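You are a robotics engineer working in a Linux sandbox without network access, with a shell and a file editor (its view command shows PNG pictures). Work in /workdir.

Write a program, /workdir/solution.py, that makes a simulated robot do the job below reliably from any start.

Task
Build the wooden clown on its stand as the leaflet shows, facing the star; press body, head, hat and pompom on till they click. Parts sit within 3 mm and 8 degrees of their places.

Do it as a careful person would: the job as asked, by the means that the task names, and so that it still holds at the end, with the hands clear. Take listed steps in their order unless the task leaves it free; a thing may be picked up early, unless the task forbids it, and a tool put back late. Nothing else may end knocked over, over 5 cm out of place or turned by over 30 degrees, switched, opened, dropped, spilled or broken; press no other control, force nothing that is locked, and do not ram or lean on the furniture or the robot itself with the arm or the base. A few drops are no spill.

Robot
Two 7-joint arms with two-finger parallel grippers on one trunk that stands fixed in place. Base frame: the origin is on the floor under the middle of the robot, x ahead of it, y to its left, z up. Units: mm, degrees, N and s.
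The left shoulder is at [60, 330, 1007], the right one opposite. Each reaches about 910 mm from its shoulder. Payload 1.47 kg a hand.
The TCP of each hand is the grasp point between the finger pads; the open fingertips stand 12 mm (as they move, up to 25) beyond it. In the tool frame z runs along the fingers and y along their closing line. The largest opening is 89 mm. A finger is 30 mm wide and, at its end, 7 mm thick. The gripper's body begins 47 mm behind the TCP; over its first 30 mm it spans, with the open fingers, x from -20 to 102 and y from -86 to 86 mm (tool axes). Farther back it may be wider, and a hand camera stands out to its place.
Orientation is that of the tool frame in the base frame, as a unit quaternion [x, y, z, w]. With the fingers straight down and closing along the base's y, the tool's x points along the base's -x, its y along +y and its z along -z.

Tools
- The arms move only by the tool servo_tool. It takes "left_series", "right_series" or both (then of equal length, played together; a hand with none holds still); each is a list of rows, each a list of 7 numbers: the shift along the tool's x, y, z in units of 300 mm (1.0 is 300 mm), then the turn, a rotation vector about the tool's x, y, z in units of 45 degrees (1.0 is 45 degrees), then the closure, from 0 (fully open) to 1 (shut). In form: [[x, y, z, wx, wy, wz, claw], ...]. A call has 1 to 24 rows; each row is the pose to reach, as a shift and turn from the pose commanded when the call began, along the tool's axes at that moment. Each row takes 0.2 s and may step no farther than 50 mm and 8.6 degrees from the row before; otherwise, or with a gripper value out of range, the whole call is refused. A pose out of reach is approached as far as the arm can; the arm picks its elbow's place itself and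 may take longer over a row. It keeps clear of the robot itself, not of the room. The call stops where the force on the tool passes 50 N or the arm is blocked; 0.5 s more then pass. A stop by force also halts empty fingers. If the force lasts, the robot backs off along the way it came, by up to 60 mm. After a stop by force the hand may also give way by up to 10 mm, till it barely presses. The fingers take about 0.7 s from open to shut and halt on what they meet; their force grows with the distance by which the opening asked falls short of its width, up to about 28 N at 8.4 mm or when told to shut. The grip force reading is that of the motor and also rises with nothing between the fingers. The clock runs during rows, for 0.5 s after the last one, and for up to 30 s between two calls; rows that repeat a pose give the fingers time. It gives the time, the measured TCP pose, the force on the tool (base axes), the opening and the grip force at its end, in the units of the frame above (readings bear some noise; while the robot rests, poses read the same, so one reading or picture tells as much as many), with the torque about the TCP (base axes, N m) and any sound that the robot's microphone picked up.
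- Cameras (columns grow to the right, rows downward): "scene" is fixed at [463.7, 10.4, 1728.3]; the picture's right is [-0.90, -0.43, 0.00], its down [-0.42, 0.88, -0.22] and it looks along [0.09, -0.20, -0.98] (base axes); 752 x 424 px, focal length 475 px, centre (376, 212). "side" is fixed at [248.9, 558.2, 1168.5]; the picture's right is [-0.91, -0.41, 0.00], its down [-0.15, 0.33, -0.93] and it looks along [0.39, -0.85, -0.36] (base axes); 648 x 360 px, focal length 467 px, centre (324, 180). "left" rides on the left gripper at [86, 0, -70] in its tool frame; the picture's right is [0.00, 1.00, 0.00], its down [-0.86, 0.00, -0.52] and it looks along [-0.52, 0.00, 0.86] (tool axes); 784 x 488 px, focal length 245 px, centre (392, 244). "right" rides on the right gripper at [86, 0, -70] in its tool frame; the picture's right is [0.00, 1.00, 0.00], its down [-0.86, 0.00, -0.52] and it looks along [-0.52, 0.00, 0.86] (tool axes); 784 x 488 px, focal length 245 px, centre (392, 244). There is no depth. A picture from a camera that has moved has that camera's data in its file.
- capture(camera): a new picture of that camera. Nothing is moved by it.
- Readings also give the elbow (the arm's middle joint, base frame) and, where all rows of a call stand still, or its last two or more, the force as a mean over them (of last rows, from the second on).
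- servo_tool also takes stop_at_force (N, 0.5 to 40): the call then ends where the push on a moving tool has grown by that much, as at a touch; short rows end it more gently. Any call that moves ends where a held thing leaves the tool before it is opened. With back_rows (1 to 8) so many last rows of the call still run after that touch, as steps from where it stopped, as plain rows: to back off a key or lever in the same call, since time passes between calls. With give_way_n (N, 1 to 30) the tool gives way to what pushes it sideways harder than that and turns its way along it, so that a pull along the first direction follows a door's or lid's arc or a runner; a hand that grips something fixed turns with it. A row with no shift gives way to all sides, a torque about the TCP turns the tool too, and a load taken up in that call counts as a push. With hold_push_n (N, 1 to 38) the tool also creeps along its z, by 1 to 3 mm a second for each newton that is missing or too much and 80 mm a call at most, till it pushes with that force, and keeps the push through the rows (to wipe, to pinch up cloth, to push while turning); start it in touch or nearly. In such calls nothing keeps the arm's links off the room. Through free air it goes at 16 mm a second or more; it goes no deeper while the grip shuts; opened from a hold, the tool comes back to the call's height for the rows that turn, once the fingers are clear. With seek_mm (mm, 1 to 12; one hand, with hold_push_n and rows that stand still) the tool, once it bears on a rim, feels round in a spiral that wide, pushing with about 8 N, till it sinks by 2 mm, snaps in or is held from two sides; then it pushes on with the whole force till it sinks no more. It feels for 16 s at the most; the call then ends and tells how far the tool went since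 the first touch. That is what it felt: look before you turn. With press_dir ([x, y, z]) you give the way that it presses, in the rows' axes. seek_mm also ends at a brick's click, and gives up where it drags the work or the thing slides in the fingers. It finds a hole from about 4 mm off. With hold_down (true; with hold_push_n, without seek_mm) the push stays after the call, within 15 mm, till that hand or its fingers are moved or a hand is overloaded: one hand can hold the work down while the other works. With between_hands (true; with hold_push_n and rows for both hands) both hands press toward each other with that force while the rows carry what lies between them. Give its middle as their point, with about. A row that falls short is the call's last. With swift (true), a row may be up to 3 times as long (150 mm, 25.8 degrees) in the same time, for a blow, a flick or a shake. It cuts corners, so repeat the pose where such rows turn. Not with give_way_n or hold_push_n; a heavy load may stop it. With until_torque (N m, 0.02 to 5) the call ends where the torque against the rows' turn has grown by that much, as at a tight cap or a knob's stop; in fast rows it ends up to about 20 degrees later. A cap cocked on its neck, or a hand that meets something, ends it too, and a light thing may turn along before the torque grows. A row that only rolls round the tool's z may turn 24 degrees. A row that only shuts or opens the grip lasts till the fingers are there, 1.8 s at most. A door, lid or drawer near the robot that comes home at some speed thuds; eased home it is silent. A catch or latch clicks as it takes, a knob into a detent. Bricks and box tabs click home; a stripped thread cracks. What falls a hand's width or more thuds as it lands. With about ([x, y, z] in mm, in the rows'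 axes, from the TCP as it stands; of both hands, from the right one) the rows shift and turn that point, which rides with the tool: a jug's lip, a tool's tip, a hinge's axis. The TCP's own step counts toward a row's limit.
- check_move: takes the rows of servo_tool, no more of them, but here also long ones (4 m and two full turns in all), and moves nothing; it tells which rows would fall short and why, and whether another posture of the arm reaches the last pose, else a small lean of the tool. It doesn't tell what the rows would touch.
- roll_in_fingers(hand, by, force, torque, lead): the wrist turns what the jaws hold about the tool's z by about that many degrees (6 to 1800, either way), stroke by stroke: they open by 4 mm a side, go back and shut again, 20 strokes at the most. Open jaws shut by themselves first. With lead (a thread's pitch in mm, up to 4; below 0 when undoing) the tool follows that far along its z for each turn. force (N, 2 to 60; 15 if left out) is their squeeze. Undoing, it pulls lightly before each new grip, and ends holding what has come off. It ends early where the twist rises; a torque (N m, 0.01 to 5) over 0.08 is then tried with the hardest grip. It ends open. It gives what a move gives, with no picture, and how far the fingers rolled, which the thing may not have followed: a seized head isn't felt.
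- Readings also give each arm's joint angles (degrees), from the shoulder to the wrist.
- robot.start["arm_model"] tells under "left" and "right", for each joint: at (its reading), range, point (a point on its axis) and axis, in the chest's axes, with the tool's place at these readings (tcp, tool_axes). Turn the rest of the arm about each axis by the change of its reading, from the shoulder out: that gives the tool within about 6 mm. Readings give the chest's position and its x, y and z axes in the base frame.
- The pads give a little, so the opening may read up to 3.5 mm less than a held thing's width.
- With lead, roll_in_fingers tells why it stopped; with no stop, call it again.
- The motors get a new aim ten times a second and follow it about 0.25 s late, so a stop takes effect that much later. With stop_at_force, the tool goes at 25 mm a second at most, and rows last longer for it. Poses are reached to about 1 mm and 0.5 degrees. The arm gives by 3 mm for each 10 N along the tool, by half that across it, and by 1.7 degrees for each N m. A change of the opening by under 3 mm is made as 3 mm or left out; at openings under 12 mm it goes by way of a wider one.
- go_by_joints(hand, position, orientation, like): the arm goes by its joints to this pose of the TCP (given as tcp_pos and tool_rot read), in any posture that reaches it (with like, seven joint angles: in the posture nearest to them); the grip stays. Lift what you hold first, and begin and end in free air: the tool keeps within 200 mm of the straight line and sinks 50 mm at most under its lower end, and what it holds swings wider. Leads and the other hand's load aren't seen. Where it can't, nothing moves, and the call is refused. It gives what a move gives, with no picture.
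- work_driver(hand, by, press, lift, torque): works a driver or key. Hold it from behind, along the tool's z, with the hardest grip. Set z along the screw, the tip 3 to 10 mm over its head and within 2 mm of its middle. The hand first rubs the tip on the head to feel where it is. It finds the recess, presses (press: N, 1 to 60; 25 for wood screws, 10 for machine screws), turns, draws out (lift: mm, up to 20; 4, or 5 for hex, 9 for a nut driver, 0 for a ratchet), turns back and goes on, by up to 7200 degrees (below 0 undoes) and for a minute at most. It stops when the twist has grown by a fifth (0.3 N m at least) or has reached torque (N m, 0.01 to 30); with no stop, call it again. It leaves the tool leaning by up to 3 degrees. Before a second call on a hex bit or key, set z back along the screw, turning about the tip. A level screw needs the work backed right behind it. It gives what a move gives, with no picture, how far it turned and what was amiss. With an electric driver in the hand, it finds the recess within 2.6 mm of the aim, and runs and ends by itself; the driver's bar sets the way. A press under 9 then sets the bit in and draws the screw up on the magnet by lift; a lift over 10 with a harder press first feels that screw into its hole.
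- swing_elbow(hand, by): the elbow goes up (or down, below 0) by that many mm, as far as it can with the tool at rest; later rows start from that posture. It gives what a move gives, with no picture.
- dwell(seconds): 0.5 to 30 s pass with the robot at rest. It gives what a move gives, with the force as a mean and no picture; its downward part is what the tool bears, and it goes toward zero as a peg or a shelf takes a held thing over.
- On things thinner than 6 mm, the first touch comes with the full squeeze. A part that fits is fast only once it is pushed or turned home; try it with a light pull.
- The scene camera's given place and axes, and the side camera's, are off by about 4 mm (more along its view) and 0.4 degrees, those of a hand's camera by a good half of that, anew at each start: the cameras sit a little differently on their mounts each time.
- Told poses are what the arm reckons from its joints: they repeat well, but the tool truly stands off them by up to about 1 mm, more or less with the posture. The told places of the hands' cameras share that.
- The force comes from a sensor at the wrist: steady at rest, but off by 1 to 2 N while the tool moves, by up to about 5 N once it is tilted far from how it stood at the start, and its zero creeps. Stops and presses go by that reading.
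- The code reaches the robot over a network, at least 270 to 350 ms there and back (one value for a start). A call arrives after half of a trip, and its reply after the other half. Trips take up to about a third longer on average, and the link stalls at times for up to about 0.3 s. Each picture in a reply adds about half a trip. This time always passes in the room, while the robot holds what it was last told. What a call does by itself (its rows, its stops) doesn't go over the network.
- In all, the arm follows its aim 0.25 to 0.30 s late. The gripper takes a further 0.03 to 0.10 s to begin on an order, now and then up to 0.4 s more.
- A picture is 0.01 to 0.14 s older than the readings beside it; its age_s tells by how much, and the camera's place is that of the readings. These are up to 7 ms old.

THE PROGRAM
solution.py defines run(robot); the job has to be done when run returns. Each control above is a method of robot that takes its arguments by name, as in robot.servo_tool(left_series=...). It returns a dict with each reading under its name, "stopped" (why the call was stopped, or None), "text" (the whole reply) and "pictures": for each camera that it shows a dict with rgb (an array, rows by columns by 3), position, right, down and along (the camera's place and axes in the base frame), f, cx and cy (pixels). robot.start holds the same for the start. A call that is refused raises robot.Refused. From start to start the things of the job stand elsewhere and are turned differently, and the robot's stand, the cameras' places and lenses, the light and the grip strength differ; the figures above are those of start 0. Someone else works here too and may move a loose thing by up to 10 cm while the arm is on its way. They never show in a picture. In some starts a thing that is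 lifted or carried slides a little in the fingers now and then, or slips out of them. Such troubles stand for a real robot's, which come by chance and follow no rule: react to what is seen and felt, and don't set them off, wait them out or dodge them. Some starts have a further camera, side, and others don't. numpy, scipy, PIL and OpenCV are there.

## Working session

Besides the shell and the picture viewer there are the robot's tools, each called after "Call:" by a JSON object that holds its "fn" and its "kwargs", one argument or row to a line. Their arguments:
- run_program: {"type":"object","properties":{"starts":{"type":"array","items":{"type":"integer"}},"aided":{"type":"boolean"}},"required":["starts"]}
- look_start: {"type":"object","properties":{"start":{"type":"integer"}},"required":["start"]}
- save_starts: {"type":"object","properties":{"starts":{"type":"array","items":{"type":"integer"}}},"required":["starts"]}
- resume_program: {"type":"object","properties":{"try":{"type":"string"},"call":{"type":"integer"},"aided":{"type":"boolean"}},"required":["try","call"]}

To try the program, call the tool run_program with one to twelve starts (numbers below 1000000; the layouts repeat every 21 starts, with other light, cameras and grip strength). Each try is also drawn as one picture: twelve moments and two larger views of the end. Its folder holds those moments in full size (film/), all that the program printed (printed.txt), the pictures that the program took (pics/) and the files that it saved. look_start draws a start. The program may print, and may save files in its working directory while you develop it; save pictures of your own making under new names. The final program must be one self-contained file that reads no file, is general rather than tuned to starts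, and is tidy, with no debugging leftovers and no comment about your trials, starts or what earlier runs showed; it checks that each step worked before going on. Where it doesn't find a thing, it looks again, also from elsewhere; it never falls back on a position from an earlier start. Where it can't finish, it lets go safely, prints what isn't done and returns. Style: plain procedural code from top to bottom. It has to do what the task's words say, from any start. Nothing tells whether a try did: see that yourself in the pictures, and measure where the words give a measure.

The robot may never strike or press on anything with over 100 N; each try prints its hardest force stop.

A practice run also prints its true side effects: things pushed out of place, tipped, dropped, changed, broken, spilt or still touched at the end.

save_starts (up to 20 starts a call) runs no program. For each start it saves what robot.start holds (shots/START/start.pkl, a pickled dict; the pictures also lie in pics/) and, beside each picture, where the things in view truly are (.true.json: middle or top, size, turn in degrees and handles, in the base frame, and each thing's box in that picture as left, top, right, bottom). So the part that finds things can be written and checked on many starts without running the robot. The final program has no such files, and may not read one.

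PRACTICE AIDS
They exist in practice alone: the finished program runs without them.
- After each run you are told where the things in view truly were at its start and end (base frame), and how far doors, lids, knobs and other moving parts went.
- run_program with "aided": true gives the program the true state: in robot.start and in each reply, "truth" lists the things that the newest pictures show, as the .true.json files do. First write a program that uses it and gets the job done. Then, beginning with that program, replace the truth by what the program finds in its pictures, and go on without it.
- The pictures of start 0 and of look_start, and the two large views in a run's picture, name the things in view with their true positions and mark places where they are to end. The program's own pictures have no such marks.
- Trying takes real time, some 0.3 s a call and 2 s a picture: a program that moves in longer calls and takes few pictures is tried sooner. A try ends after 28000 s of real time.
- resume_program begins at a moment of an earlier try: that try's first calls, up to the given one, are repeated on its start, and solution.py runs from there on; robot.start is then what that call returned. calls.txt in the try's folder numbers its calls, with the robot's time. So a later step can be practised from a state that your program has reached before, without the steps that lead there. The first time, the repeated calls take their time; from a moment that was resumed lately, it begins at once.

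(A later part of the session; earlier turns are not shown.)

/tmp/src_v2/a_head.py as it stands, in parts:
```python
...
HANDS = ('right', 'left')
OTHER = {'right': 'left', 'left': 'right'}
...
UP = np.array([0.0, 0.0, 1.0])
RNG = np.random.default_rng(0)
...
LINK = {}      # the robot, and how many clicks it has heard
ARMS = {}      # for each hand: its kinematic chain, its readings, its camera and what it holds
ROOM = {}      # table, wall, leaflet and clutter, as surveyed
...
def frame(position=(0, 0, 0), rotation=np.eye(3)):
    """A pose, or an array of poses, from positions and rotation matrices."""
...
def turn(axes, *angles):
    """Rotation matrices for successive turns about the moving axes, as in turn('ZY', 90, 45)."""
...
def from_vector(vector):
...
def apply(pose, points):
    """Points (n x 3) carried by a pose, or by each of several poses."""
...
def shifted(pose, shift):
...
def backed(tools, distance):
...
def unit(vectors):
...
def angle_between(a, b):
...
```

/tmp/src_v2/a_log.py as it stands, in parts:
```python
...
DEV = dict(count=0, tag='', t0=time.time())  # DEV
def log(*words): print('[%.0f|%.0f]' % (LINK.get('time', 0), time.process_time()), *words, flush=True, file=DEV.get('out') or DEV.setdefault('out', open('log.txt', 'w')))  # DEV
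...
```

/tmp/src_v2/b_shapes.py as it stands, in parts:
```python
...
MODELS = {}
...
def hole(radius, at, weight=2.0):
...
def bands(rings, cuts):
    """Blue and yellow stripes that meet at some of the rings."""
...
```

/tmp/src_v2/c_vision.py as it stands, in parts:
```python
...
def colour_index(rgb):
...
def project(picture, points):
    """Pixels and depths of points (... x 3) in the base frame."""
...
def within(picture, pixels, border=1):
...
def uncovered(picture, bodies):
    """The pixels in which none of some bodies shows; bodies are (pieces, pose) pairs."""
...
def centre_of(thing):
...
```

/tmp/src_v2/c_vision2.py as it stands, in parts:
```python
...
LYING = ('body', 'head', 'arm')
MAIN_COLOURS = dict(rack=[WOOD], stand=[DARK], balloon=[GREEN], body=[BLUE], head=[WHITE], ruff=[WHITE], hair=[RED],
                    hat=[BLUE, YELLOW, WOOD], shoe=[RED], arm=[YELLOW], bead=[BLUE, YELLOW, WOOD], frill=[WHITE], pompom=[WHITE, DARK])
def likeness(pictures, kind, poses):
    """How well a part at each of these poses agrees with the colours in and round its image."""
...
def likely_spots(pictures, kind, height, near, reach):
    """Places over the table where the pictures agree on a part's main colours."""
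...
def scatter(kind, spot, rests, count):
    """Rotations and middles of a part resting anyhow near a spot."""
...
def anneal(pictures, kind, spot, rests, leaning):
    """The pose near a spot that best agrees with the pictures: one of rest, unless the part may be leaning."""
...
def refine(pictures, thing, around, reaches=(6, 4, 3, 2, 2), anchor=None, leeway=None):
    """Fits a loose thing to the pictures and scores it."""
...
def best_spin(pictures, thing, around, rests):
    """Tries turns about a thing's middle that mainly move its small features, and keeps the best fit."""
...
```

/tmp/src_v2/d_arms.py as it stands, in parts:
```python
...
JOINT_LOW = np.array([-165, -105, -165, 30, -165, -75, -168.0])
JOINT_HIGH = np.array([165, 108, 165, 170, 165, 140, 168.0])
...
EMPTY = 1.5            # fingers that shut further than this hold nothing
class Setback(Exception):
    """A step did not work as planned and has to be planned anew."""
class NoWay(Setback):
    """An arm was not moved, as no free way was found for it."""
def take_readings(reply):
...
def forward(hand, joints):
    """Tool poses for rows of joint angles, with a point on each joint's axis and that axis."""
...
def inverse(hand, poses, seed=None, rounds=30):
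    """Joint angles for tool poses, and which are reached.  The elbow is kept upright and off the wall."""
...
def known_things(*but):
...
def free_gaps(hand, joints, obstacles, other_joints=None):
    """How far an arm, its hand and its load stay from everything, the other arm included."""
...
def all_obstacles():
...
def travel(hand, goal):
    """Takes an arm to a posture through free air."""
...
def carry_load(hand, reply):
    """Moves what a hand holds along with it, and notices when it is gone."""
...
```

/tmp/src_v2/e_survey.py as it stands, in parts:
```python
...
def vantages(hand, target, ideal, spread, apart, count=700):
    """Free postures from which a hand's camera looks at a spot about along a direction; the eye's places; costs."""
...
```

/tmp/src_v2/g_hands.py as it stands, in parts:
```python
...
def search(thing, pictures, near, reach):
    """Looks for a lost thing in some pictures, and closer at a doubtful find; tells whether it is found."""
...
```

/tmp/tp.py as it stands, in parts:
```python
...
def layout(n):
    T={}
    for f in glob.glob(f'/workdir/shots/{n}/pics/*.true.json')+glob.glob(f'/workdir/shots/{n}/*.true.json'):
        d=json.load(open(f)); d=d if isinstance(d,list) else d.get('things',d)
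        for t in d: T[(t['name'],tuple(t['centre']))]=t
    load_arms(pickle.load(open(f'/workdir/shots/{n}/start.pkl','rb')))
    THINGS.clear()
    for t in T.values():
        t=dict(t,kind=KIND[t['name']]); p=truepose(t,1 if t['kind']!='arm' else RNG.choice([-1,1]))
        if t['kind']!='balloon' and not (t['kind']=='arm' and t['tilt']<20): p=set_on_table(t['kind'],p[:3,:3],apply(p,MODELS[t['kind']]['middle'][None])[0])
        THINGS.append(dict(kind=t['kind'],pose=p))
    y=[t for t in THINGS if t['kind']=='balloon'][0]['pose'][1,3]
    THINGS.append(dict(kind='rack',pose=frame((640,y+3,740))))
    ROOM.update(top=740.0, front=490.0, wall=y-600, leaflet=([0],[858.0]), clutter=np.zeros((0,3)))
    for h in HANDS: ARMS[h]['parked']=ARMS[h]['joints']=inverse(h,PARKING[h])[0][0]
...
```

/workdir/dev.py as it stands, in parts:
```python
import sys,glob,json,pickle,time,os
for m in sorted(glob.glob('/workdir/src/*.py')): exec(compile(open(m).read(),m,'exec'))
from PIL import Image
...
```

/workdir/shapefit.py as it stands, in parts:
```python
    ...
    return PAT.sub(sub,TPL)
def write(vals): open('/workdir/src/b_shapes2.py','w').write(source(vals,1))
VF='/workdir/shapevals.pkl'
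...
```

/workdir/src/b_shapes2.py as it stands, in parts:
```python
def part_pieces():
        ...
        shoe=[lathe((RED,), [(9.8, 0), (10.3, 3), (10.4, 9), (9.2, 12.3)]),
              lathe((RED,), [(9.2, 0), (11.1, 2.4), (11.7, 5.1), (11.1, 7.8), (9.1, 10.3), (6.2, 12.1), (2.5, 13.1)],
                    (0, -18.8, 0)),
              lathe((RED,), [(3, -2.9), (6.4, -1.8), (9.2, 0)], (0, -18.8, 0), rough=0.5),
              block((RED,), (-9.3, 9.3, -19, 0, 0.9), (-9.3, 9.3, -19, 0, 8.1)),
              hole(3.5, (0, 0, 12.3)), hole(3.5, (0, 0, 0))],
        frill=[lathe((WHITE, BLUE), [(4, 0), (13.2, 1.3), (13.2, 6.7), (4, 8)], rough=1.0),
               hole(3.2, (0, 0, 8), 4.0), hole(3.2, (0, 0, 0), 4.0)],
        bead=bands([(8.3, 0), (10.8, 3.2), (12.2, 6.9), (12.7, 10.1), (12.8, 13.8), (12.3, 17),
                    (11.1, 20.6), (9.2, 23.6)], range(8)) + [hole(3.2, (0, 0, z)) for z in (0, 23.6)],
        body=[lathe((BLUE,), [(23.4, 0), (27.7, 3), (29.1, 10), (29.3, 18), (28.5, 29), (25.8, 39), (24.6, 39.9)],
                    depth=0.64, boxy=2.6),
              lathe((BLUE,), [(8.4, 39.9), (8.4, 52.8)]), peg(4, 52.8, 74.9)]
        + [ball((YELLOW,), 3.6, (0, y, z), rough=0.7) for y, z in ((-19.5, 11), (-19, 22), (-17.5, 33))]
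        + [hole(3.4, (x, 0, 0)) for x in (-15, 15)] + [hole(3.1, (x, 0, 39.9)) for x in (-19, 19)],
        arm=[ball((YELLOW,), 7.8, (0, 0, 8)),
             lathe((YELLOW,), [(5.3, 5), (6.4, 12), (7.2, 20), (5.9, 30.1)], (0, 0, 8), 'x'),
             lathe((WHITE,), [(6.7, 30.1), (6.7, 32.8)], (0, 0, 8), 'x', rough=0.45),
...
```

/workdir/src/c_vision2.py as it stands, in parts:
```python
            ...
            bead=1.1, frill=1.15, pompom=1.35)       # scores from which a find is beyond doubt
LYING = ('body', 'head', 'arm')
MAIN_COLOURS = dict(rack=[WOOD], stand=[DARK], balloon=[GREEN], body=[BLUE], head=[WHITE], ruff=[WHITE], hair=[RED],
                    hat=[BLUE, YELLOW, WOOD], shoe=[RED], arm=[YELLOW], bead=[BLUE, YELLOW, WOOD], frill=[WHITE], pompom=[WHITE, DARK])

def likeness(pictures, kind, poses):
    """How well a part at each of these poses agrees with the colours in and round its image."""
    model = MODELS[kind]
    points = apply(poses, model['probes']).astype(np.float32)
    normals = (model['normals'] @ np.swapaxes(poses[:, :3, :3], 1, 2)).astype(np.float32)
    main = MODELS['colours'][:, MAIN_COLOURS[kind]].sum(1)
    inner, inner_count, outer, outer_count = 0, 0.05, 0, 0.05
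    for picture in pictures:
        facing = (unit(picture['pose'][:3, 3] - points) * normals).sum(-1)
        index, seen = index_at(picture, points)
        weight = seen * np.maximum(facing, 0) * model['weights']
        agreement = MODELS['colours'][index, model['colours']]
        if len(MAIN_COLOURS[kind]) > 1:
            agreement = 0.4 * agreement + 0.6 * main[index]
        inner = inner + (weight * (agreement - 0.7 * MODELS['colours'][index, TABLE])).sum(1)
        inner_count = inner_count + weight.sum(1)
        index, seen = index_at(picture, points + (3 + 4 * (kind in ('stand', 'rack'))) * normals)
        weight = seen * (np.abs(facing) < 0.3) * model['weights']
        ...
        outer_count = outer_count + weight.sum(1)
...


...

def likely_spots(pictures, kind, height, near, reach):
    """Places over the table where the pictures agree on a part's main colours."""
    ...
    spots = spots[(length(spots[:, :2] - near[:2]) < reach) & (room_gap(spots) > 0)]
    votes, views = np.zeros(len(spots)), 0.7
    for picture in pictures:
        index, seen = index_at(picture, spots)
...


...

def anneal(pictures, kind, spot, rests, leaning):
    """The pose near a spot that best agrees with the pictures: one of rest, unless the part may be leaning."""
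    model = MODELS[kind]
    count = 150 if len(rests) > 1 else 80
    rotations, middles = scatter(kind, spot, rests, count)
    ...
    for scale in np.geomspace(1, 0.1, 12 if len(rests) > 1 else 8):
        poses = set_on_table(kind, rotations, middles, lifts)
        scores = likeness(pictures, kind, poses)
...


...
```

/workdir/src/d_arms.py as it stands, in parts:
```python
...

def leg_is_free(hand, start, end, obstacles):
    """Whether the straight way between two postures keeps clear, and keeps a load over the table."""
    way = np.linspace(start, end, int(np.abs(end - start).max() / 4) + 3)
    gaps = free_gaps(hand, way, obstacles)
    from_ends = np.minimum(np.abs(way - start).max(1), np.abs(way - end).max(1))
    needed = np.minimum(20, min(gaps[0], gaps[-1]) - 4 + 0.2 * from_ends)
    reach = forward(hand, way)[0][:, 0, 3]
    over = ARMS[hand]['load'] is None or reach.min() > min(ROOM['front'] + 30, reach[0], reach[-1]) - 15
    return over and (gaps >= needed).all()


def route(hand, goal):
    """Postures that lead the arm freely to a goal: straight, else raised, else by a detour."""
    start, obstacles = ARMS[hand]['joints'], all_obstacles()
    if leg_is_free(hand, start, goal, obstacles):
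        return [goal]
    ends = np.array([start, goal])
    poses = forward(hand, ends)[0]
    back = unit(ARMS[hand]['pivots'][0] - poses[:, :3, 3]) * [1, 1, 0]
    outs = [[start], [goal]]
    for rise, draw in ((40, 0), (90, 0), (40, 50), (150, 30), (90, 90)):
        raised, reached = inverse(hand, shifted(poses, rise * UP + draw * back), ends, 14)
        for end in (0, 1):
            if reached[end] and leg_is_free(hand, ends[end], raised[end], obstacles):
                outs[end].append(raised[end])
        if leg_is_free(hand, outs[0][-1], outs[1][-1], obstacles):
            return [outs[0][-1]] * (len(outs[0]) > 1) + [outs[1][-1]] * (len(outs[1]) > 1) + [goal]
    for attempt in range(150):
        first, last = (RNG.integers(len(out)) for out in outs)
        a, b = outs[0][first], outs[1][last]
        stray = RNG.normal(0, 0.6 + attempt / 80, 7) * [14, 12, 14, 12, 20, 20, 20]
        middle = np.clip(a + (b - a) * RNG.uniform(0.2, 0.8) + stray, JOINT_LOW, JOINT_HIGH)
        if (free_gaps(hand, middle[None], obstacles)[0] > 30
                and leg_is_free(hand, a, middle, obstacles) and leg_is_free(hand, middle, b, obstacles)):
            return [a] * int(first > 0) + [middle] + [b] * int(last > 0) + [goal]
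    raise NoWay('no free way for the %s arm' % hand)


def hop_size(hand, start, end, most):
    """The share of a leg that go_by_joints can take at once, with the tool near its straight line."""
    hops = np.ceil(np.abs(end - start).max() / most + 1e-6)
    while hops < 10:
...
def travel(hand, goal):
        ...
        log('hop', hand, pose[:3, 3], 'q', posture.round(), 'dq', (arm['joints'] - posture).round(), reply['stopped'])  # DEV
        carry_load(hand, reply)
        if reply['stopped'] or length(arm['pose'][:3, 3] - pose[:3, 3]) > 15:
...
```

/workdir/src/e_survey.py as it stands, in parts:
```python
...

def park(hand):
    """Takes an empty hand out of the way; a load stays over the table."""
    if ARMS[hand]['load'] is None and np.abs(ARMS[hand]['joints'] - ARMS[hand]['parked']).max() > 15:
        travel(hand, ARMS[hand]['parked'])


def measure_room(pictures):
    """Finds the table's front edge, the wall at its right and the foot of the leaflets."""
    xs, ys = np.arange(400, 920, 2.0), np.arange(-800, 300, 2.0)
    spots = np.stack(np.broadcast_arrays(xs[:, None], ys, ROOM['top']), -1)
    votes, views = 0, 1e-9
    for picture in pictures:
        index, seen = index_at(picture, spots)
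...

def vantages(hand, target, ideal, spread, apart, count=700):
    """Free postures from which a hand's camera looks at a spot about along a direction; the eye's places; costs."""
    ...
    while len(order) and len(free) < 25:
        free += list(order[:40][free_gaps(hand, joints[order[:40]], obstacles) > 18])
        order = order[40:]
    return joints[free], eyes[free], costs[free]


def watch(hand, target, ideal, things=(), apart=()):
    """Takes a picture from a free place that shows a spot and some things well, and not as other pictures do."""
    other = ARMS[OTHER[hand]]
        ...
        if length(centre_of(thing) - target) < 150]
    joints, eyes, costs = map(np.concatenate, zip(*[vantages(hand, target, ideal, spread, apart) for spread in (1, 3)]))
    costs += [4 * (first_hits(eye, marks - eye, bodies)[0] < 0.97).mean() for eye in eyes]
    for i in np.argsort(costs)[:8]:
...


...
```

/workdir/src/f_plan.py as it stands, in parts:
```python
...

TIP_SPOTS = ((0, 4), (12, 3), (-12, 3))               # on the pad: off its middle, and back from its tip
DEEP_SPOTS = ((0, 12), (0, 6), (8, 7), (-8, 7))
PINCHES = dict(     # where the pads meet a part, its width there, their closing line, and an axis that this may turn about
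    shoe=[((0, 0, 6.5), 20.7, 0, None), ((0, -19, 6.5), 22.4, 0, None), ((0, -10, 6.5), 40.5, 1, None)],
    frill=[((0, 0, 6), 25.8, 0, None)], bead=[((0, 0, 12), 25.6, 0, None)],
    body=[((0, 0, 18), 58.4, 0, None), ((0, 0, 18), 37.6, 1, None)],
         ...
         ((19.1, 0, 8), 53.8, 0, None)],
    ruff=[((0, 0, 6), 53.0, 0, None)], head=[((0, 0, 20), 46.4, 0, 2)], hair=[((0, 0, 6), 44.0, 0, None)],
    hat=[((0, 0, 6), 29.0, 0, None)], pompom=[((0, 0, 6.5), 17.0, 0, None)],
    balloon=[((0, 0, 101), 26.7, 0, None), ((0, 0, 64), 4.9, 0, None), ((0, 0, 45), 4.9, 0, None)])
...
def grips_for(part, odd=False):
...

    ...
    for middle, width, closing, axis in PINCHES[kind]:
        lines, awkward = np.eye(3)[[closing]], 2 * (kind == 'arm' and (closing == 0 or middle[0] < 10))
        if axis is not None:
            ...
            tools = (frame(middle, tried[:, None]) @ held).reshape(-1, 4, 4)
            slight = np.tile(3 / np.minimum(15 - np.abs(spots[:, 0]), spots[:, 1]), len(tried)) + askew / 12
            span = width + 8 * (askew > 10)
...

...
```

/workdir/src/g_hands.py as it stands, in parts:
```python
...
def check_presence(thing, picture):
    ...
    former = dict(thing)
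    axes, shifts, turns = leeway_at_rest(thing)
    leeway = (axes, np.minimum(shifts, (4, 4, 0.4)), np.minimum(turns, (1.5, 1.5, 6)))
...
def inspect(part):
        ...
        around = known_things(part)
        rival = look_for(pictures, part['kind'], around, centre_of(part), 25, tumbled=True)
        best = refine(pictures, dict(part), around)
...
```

View /tmp/a.png

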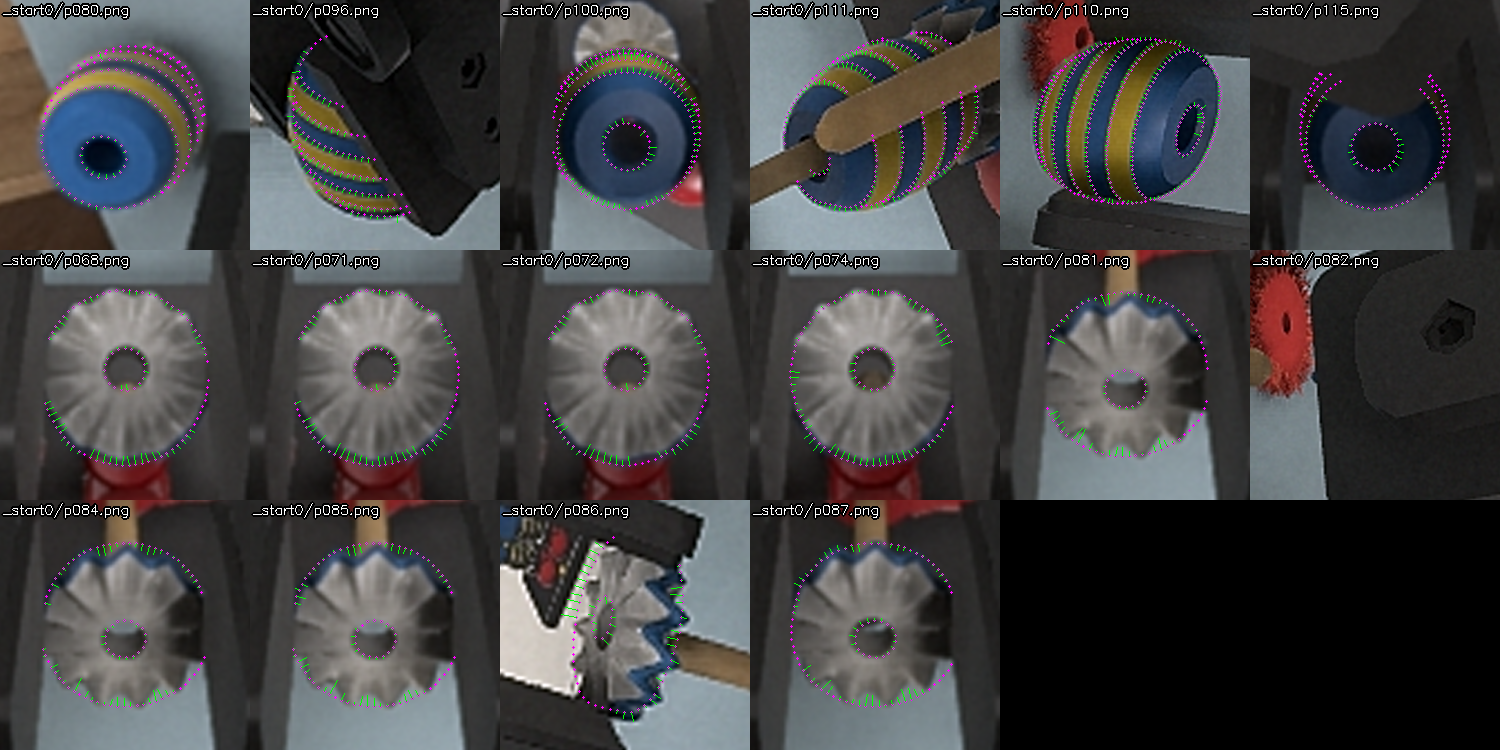

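```bash
cd /workdir && cat > ed.py <<'E'
def sub(f,old,new,n=1):
    p='/workdir/src/'+f+'.py'; s=open(p).read()
    assert s.count(old)>=1,('missing',f,old[:70])
    assert n==0 or s.count(old)==n,('count',s.count(old),f,old[:70])
    open(p,'w').write(s.replace(old,new))
def func(f,name,new):
    """replace a whole top-level function (new may hold several, or be empty)"""
    import re
    p='/workdir/src/'+f+'.py'; s=open(p).read()
    m=re.search(r'^def %s\(.*?(?=\n\n\n|\Z)'%name,s,re.S|re.M); assert m,name
    new=new.strip('\n')
    s=s[:m.start()]+new+s[m.end():] if new else s[:m.start()]+s[m.end():].lstrip('\n')
    open(p,'w').write(s.rstrip('\n')+'\n')
E
cat > /tmp/e1.py <<'E'
from ed import *
sub('b_shapes2','''        bead=bands([(8.3, 0), (10.8, 3.2), (12.2, 6.9), (12.7, 10.1), (12.8, 13.8), (12.3, 17),
                    (11.1, 20.6), (9.2, 23.6)], range(8)) + [hole(3.2, (0, 0, z)) for z in (0, 23.6)],''',
'''        bead=bands([(8.9, 0), (11.1, 3.2), (12.3, 6.8), (12.8, 10.1), (12.8, 13.7), (12.3, 17),
                    (11.1, 20.6), (8.9, 23.8)], range(8)) + [hole(3.6, (0, 0, z)) for z in (0, 23.8)],''')

# ---- vision
func('c_vision2','set_on_table','''
def ground(points):
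    """The height at which things rest below some points: on the table, the stand's plate or the rack."""
    height = np.full(points.shape[:-1], ROOM['top'])
    for thing in known_things():
        if thing['kind'] in SLABS:
            size = MODELS[thing['kind']]['pieces'][0]['corners'].max(0)
            local = (points - thing['pose'][:3, 3]) @ thing['pose'][:3, :2]
            height[(np.abs(local) < size[:2] - 1.5).all(-1)] = ROOM['top'] + size[2]
    return height


def set_on_table(kind, rotations, middles, lifts=0.0, anywhere=False):
    """Poses with these rotations, the part's middle over these spots and its lowest point on the table or ground."""
    model = MODELS[kind]
    poses = frame(middles - rotations @ model['middle'], rotations)
    hull = apply(poses, model['hull'])
    poses[..., 2, 3] += lifts + ((ground(hull) if anywhere else ROOM['top']) - hull[..., 2]).max(-1)
    return poses


def view_past(picture, things, anywhere):
    """A picture without some known things; in a search anywhere, the bare plate and rack count as table."""
    bodies, index = list(picture['hands']), picture['index']
    for thing in things:
        pieces = MODELS[thing['kind']]['pieces']
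        if anywhere and thing['kind'] in SLABS:
            bare = MODELS['colours'][index, pieces[0]['colours'][0]] > 0.4
            bare &= ~uncovered(picture, [(pieces[:1], thing['pose'])])
            index, pieces = np.where(bare, colour_index(np.full(3, 128)), index), pieces[1:]
        bodies.append((pieces, thing['pose']))
    return dict(picture, index=index, clear=uncovered(picture, bodies))
''')
sub('c_vision2',"LYING = ('body', 'head', 'arm')\n","LYING = ('body', 'head', 'arm')\nSLABS = ('stand', 'rack')\n")
sub('c_vision2',"(kind in ('stand', 'rack'))","(kind in SLABS)")
sub('c_vision2','''def likely_spots(pictures, kind, height, near, reach):''','''def likely_spots(pictures, kind, height, near, reach, anywhere):''')
sub('c_vision2','''    votes, views = np.zeros(len(spots)), 0.7
''','''    spots[:, 2] += (ground(spots) - ROOM['top']) * anywhere
    votes, views = np.zeros(len(spots)), 0.7
''')
sub('c_vision2','''def anneal(pictures, kind, spot, rests, leaning):
    """The pose near a spot that best agrees with the pictures: one of rest, unless the part may be leaning."""
    model = MODELS[kind]
''','''def anneal(pictures, kind, spot, rests, anywhere):
    """The pose near a spot that best agrees with the pictures: one of rest, unless the part may be leaning."""
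    model, leaning = MODELS[kind], anywhere or kind in ('arm', 'balloon')
''')
sub('c_vision2',"poses = set_on_table(kind, rotations, middles, lifts)","poses = set_on_table(kind, rotations, middles, lifts, anywhere)")
func('c_vision2','leeway_at_rest','''
def clearance(thing):
    """How high a thing's lowest point is over the ground."""
    hull = apply(thing['pose'], MODELS[thing['kind']]['hull'])
    return (hull[:, 2] - (ROOM['top'] if thing['kind'] in SLABS else ground(hull))).min()


def leeway_at_rest(thing):
    """A thing that stands flat on the ground is kept so; any other may lie anyhow."""
    standing = abs(thing['pose'][2, 2]) > 0.9999 and abs(clearance(thing)) < 1.5
    return (np.eye(3), (5, 5, 0.2), (0.05, 0.05, 15)) if standing else (np.eye(3), (5, 5, 2), (10, 10, 15))
''')
func('c_vision2','look_for','''
def settle(pictures, thing, around):
    """Lays a find flat on the ground if it nearly lies so.  A shoe's outline tells which way up it is."""
    kind, axes = thing['kind'], thing['pose'][:3, :3]
    if abs(axes[2, 2]) < 0.94 or kind in ('arm', 'balloon'):
        return thing
    flats = []
    for over in (0, 180)[:1 + (kind == 'shoe')]:
        turned = axes @ turn('Y', over)
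        up = np.sign(turned[2, 2]) * UP
        turned = from_vector(unit(np.cross(turned[:, 2], up)) * angle_between(turned[:, 2], up)) @ turned
        flat = dict(kind=kind, pose=set_on_table(kind, turned, centre_of(thing), anywhere=True))
        flats.append(refine(pictures, flat, around))
    flat = max(flats, key=lambda flat: flat['support'] + 0.015 * flat['pose'][2, 2])
    log('  settle', kind, 'tilt %.0f support %.2f score %.2f ->' % (angle_between(axes[:, 2], UP), thing['support'], thing['score']), ['%.0f %.2f %.2f' % (f['pose'][2, 2], f['support'], f['score']) for f in flats])  # DEV
    return flat if flat['support'] > thing['support'] - 0.07 and flat['score'] > thing['score'] - 0.25 else thing


def look_for(pictures, kind, around, near=np.zeros(3), reach=np.inf, anywhere=False, seeds=5):
    """The best find of a part among things already known, or None.  A part that may be anywhere may lie anyhow."""
    model = MODELS[kind]
    views = [view_past(picture, around, anywhere) for picture in pictures]
    rests = model['rests'] if anywhere or kind in LYING else np.eye(3)[None]
    main = model['probes'][np.isin(model['colours'], MAIN_COLOURS[kind])]
    height = np.percentile(apply(set_on_table(kind, rests, np.zeros(3)), main)[..., 2], 60)
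    spots, finds = [], []
    for spot in likely_spots(views, kind, height, near, reach, anywhere):
        close = sorted((view for view in views if within(view, project(view, spot)[0], 15)),
                       key=lambda view: project(view, spot)[1])[:7]
        if close:
            poses = set_on_table(kind, *scatter(kind, spot, rests, 30), anywhere=anywhere)
            spots.append((likeness(close, kind, poses).max(), spot, close))
    spots.sort(key=lambda spot: -spot[0])
    candidates = [(*anneal(close, kind, spot, rests, anywhere), close) for _, spot, close in spots[:seeds]]
    candidates.sort(key=lambda candidate: -candidate[1])
    for pose, score, close in candidates[:4]:
        if score < max(0.15, candidates[0][1] - 0.3):
            break
        thing = refine(close, dict(kind=kind, pose=pose), around)
        if thing['support'] > 0.3:
            thing = best_spin(close, thing, around, rests)
            thing = settle(close, thing, around) if anywhere else thing
        finds.append(thing)
    for thing in finds: log('  candidate', kind, centre_of(thing), 'tilt %.0f score %.2f support %.2f' % (angle_between(thing['pose'][:3, 2], UP), thing['score'], thing['support']))  # DEV
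    return max(finds, key=lambda thing: thing['score'], default=None)
''')

# ---- arms
func('d_arms','leg_is_free','''
def leg_is_free(hand, start, end, obstacles):
    """Whether the straight way between two postures keeps clear, and keeps a load over the table."""
    way = np.linspace(start, end, int(np.abs(end - start).max() / 3) + 3)
    gaps = free_gaps(hand, way, obstacles)
    near_ends = [gaps[i] - 3 + 0.4 * np.abs(way - way[i]).max(1) for i in (0, -1)]
    reach = forward(hand, way)[0][:, 0, 3]
    over = ARMS[hand]['load'] is None or reach.min() > min(ROOM['front'] + 30, reach[0], reach[-1]) - 15
    return over and (gaps >= np.minimum(20, np.minimum(*near_ends))).all()
''')
func('d_arms','route','''
def route(hand, goal):
    """Postures that lead the arm freely to a goal: straight, else raised, else by detours grown from both ends."""
    ends, obstacles = np.array([ARMS[hand]['joints'], goal]), all_obstacles()
    if leg_is_free(hand, *ends, obstacles):
        return [goal]
    poses, enough = forward(hand, ends)[0], np.minimum(20, free_gaps(hand, ends, obstacles))
    back = unit(ARMS[hand]['pivots'][0] - poses[:, :3, 3]) * [1, 1, 0]
    outs = [[[end]] for end in ends]
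    for rise, draw, retreat in ((40, 0, 0), (90, 0, 0), (0, 0, 60), (40, 50, 0), (150, 30, 0), (90, 90, 0), (30, 0, 130)):
        raised, reached = inverse(hand, shifted(backed(poses, retreat), rise * UP + draw * back), ends, 14)
        reached &= free_gaps(hand, raised, obstacles) >= enough
        fresh = [end for end in (0, 1) if reached[end] and leg_is_free(hand, ends[end], raised[end], obstacles)]
        for end in fresh:
            outs[end].append([ends[end], raised[end]])
        if fresh and leg_is_free(hand, outs[0][-1][-1], outs[1][-1][-1], obstacles):
            return outs[0][-1][1:] + outs[1][-1][::-1]
    for attempt in range(200):
        a, b = (out[RNG.integers(len(out))] for out in outs)
        stray = RNG.normal(0, 0.6 + attempt / 120, 7) * [14, 12, 14, 12, 20, 20, 20]
        middle = np.clip(a[-1] + (b[-1] - a[-1]) * RNG.uniform(0.1, 0.9) + stray, JOINT_LOW + 3, JOINT_HIGH - 3)
        if free_gaps(hand, middle[None], obstacles)[0] > 30:
            free = [leg_is_free(hand, way[-1], middle, obstacles) for way in (a, b)]
            if all(free):
                return a[1:] + [middle] + b[::-1]
            for out, way, reached in zip(outs, (a, b), free):
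                if reached and attempt > 40 and len(way) < 4:
                    out.append(way + [middle])
    raise NoWay('no free way for the %s arm' % hand)
''')
func('d_arms','carry_load','''
def carry_loads(reply):
    """Moves what the hands hold along with them, and notices when it is gone."""
    if 'left the tool' in (reply['stopped'] or ''):
        take_readings(LINK['robot'].dwell(seconds=2))
    for hand in HANDS:
        arm = ARMS[hand]
        part = arm['load']
        if part is not None:
            part['pose'] = arm['pose'] @ arm['grip']
            if arm['opening'] < EMPTY:
                arm['load'] = None
                part.update(lost='seat' not in part, fallen=True, looked=False)
                raise Setback('the %s slipped out of the %s hand' % (part['kind'], hand))
''')
sub('d_arms','carry_load(hand, ','carry_loads(',0)
sub('g_hands','carry_load(hand, ','carry_loads(',0)

# ---- survey
func('e_survey','park','''
def park(hand):
    """Takes an empty hand out of the way, after the other one if that hems it in; a load stays over the table."""
    arm, other = ARMS[hand], ARMS[OTHER[hand]]
    if arm['load'] is None and np.abs(arm['joints'] - arm['parked']).max() > 15:
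        try:
            travel(hand, arm['parked'])
        except NoWay:
            aside = inverse(OTHER[hand], frame((560, other['pivots'][0][1], 950), other['pose'][:3, :3]), other['joints'])
            travel(OTHER[hand], other['parked'] if other['load'] is None else aside[0][0])
            travel(hand, arm['parked'])
''')
sub('e_survey',"def vantages(hand, target, ideal, spread, apart, count=700):","def vantages(hand, target, ideal, spread, apart, coming, count=700):")
sub('e_survey','''        free += list(order[:40][free_gaps(hand, joints[order[:40]], obstacles) > 18])
        order = order[40:]
''','''        batch, order = order[:40], order[40:]
        for posture in [None, *coming]:
            batch = batch[free_gaps(hand, joints[batch], obstacles, posture) > 18] if len(batch) else batch
        free += list(batch)
''')
sub('e_survey','''def watch(hand, target, ideal, things=(), apart=()):
    """Takes a picture from a free place that shows a spot and some things well, and not as other pictures do."""''',
'''def watch(hand, target, ideal, things, apart, coming=()):
    """Takes a picture that shows a spot and some things well, and not as other pictures do.

    The place stays free when the other arm takes some coming postures.
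    """''')
sub('e_survey','''    joints, eyes, costs = map(np.concatenate, zip(*[vantages(hand, target, ideal, spread, apart) for spread in (1, 3)]))
''','''    found = [vantages(hand, target, ideal, spread, apart, coming) for spread in (1, 3)]
    joints, eyes, costs = map(np.concatenate, zip(*found))
''')

# ---- plan
sub('f_plan',"TIP_SPOTS = ((0, 4), (12, 3), (-12, 3))               # on the pad: off its middle, and back from its tip",
 "TIP_SPOTS = ((0, 5.2), (0, 3.8), (11.2, 3.5), (-11.2, 3.5))    # on the pad: off its middle, and back from its tip")
sub('f_plan',"shoe=[((0, 0, 6.5), 20.7, 0, None), ((0, -19, 6.5), 22.4, 0, None), ((0, -10, 6.5), 40.5, 1, None)],",
 "shoe=[((0, 0, 6.5), 20.8, 0, None), ((0, -9.4, 5.2), 23.0, 0, None), ((0, -18.8, 5.2), 23.0, 0, None),\n          ((0, -10, 5.2), 40.9, 1, None)],")
sub('f_plan',"frill=[((0, 0, 6), 25.8, 0, None)]","frill=[((0, 0, 6.5), 25.8, 0, None)]")
sub('f_plan',"ruff=[((0, 0, 6), 53.0, 0, None)]","ruff=[((0, 0, 6.5), 53.0, 0, None)]")
sub('f_plan',"hair=[((0, 0, 6), 44.0, 0, None)]","hair=[((0, 0, 6.5), 44.0, 0, None)]")
sub('f_plan',"hat=[((0, 0, 6), 29.0, 0, None)]","hat=[((0, 0, 6.5), 29.0, 0, None)]")
sub('f_plan',"slight = np.tile(3 / np.minimum(15 - np.abs(spots[:, 0]), spots[:, 1]), len(tried)) + askew / 12",
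 "slight = np.tile(4 / np.minimum(15 - np.abs(spots[:, 0]), spots[:, 1]), len(tried)) + askew / 12")
sub('f_plan',"lines, awkward = np.eye(3)[[closing]], 2 * (kind == 'arm' and (closing == 0 or middle[0] < 10))",
 "lines = np.eye(3)[[closing]]\n        awkward = 2 * (kind == 'arm' and (closing == 0 or middle[0] < 10)) + 0.5 * (kind == 'shoe' and middle[1] < -9.5)")
E
./py /tmp/e1.py && cat /tmp/tp.py
```

```text
exec(open('/workdir/dev.py').read())
DEV['out']=open('/dev/null','w')
def layout(n):
    T={}
    for f in glob.glob(f'/workdir/shots/{n}/pics/*.true.json')+glob.glob(f'/workdir/shots/{n}/*.true.json'):
        d=json.load(open(f)); d=d if isinstance(d,list) else d.get('things',d)
        for t in d: T[(t['name'],tuple(t['centre']))]=t
    load_arms(pickle.load(open(f'/workdir/shots/{n}/start.pkl','rb')))
    THINGS.clear()
    for t in T.values():
        t=dict(t,kind=KIND[t['name']]); p=truepose(t,1 if t['kind']!='arm' else RNG.choice([-1,1]))
        if t['kind']!='balloon' and not (t['kind']=='arm' and t['tilt']<20): p=set_on_table(t['kind'],p[:3,:3],apply(p,MODELS[t['kind']]['middle'][None])[0])
        THINGS.append(dict(kind=t['kind'],pose=p))
    y=[t for t in THINGS if t['kind']=='balloon'][0]['pose'][1,3]
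    THINGS.append(dict(kind='rack',pose=frame((640,y+3,740))))
    ROOM.update(top=740.0, front=490.0, wall=y-600, leaflet=([0],[858.0]), clutter=np.zeros((0,3)))
    for h in HANDS: ARMS[h]['parked']=ARMS[h]['joints']=inverse(h,PARKING[h])[0][0]
def simulate(n):
    layout(n); stand=[t for t in THINGS if t['kind']=='stand'][0]; out=[]; T0=time.process_time()
    for kind in STEPS:
        for part in [t for t in THINGS if t['kind']==kind]:
            s=kind+':'; t0=time.process_time(); seats=free_seats(kind)
            for _ in range(4):
                try: ms=plan_moves(part,[stand['pose']@x for x in seats])
                except Setback as e: s+='FAIL(%s)'%str(e)[:10]; part.update(seat=seats[0],pose=stand['pose']@seats[0]); break
                for m in ms:
                    if m['action']=='mount':
                        seat=min(seats,key=lambda x:misfit(kind,m['place'],stand['pose']@x)[0])
                        part.update(seat=seat,pose=stand['pose']@seat); d=misfit(kind,m['place'],part['pose'])[1]
                        s+='M%d'%angle_between((m['place']@m['grip'])[:3,2],-UP)+('^%d'%(d+.5) if d>1 else '')
                        if kind in CLICKING:
                            try: m=plan_touch(part,*pressing_grips(kind),part['pose']); s+='p%d'%angle_between((m['place']@m['grip'])[:3,2],-UP)
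                            except Setback: s+='pFAIL'
                        elif kind not in ROUND:
                            p=part['pose']; part['pose']=p@frame(rotation=turn('Z',RNG.choice([-10,10])))
                            try: plan_touch(part,*grips_for(part),p)
                            except Setback: s+='sFAIL'
                            part['pose']=p
                    elif m['action']=='set down': part['pose']=m['place']; s+='_'
                    else: s+=('>' if m['action']=='pass' else '')+m['hand'][0].upper()
                if 'seat' in part: break
            out.append(s+('(%.0fs)'%(time.process_time()-t0) if time.process_time()-t0>12 else ''))
    print(n,'%.0fs'%(time.process_time()-T0),' '.join(out),flush=True)
if __name__=='__main__':
    for n in sys.argv[1].split(','): simulate(int(n))
```

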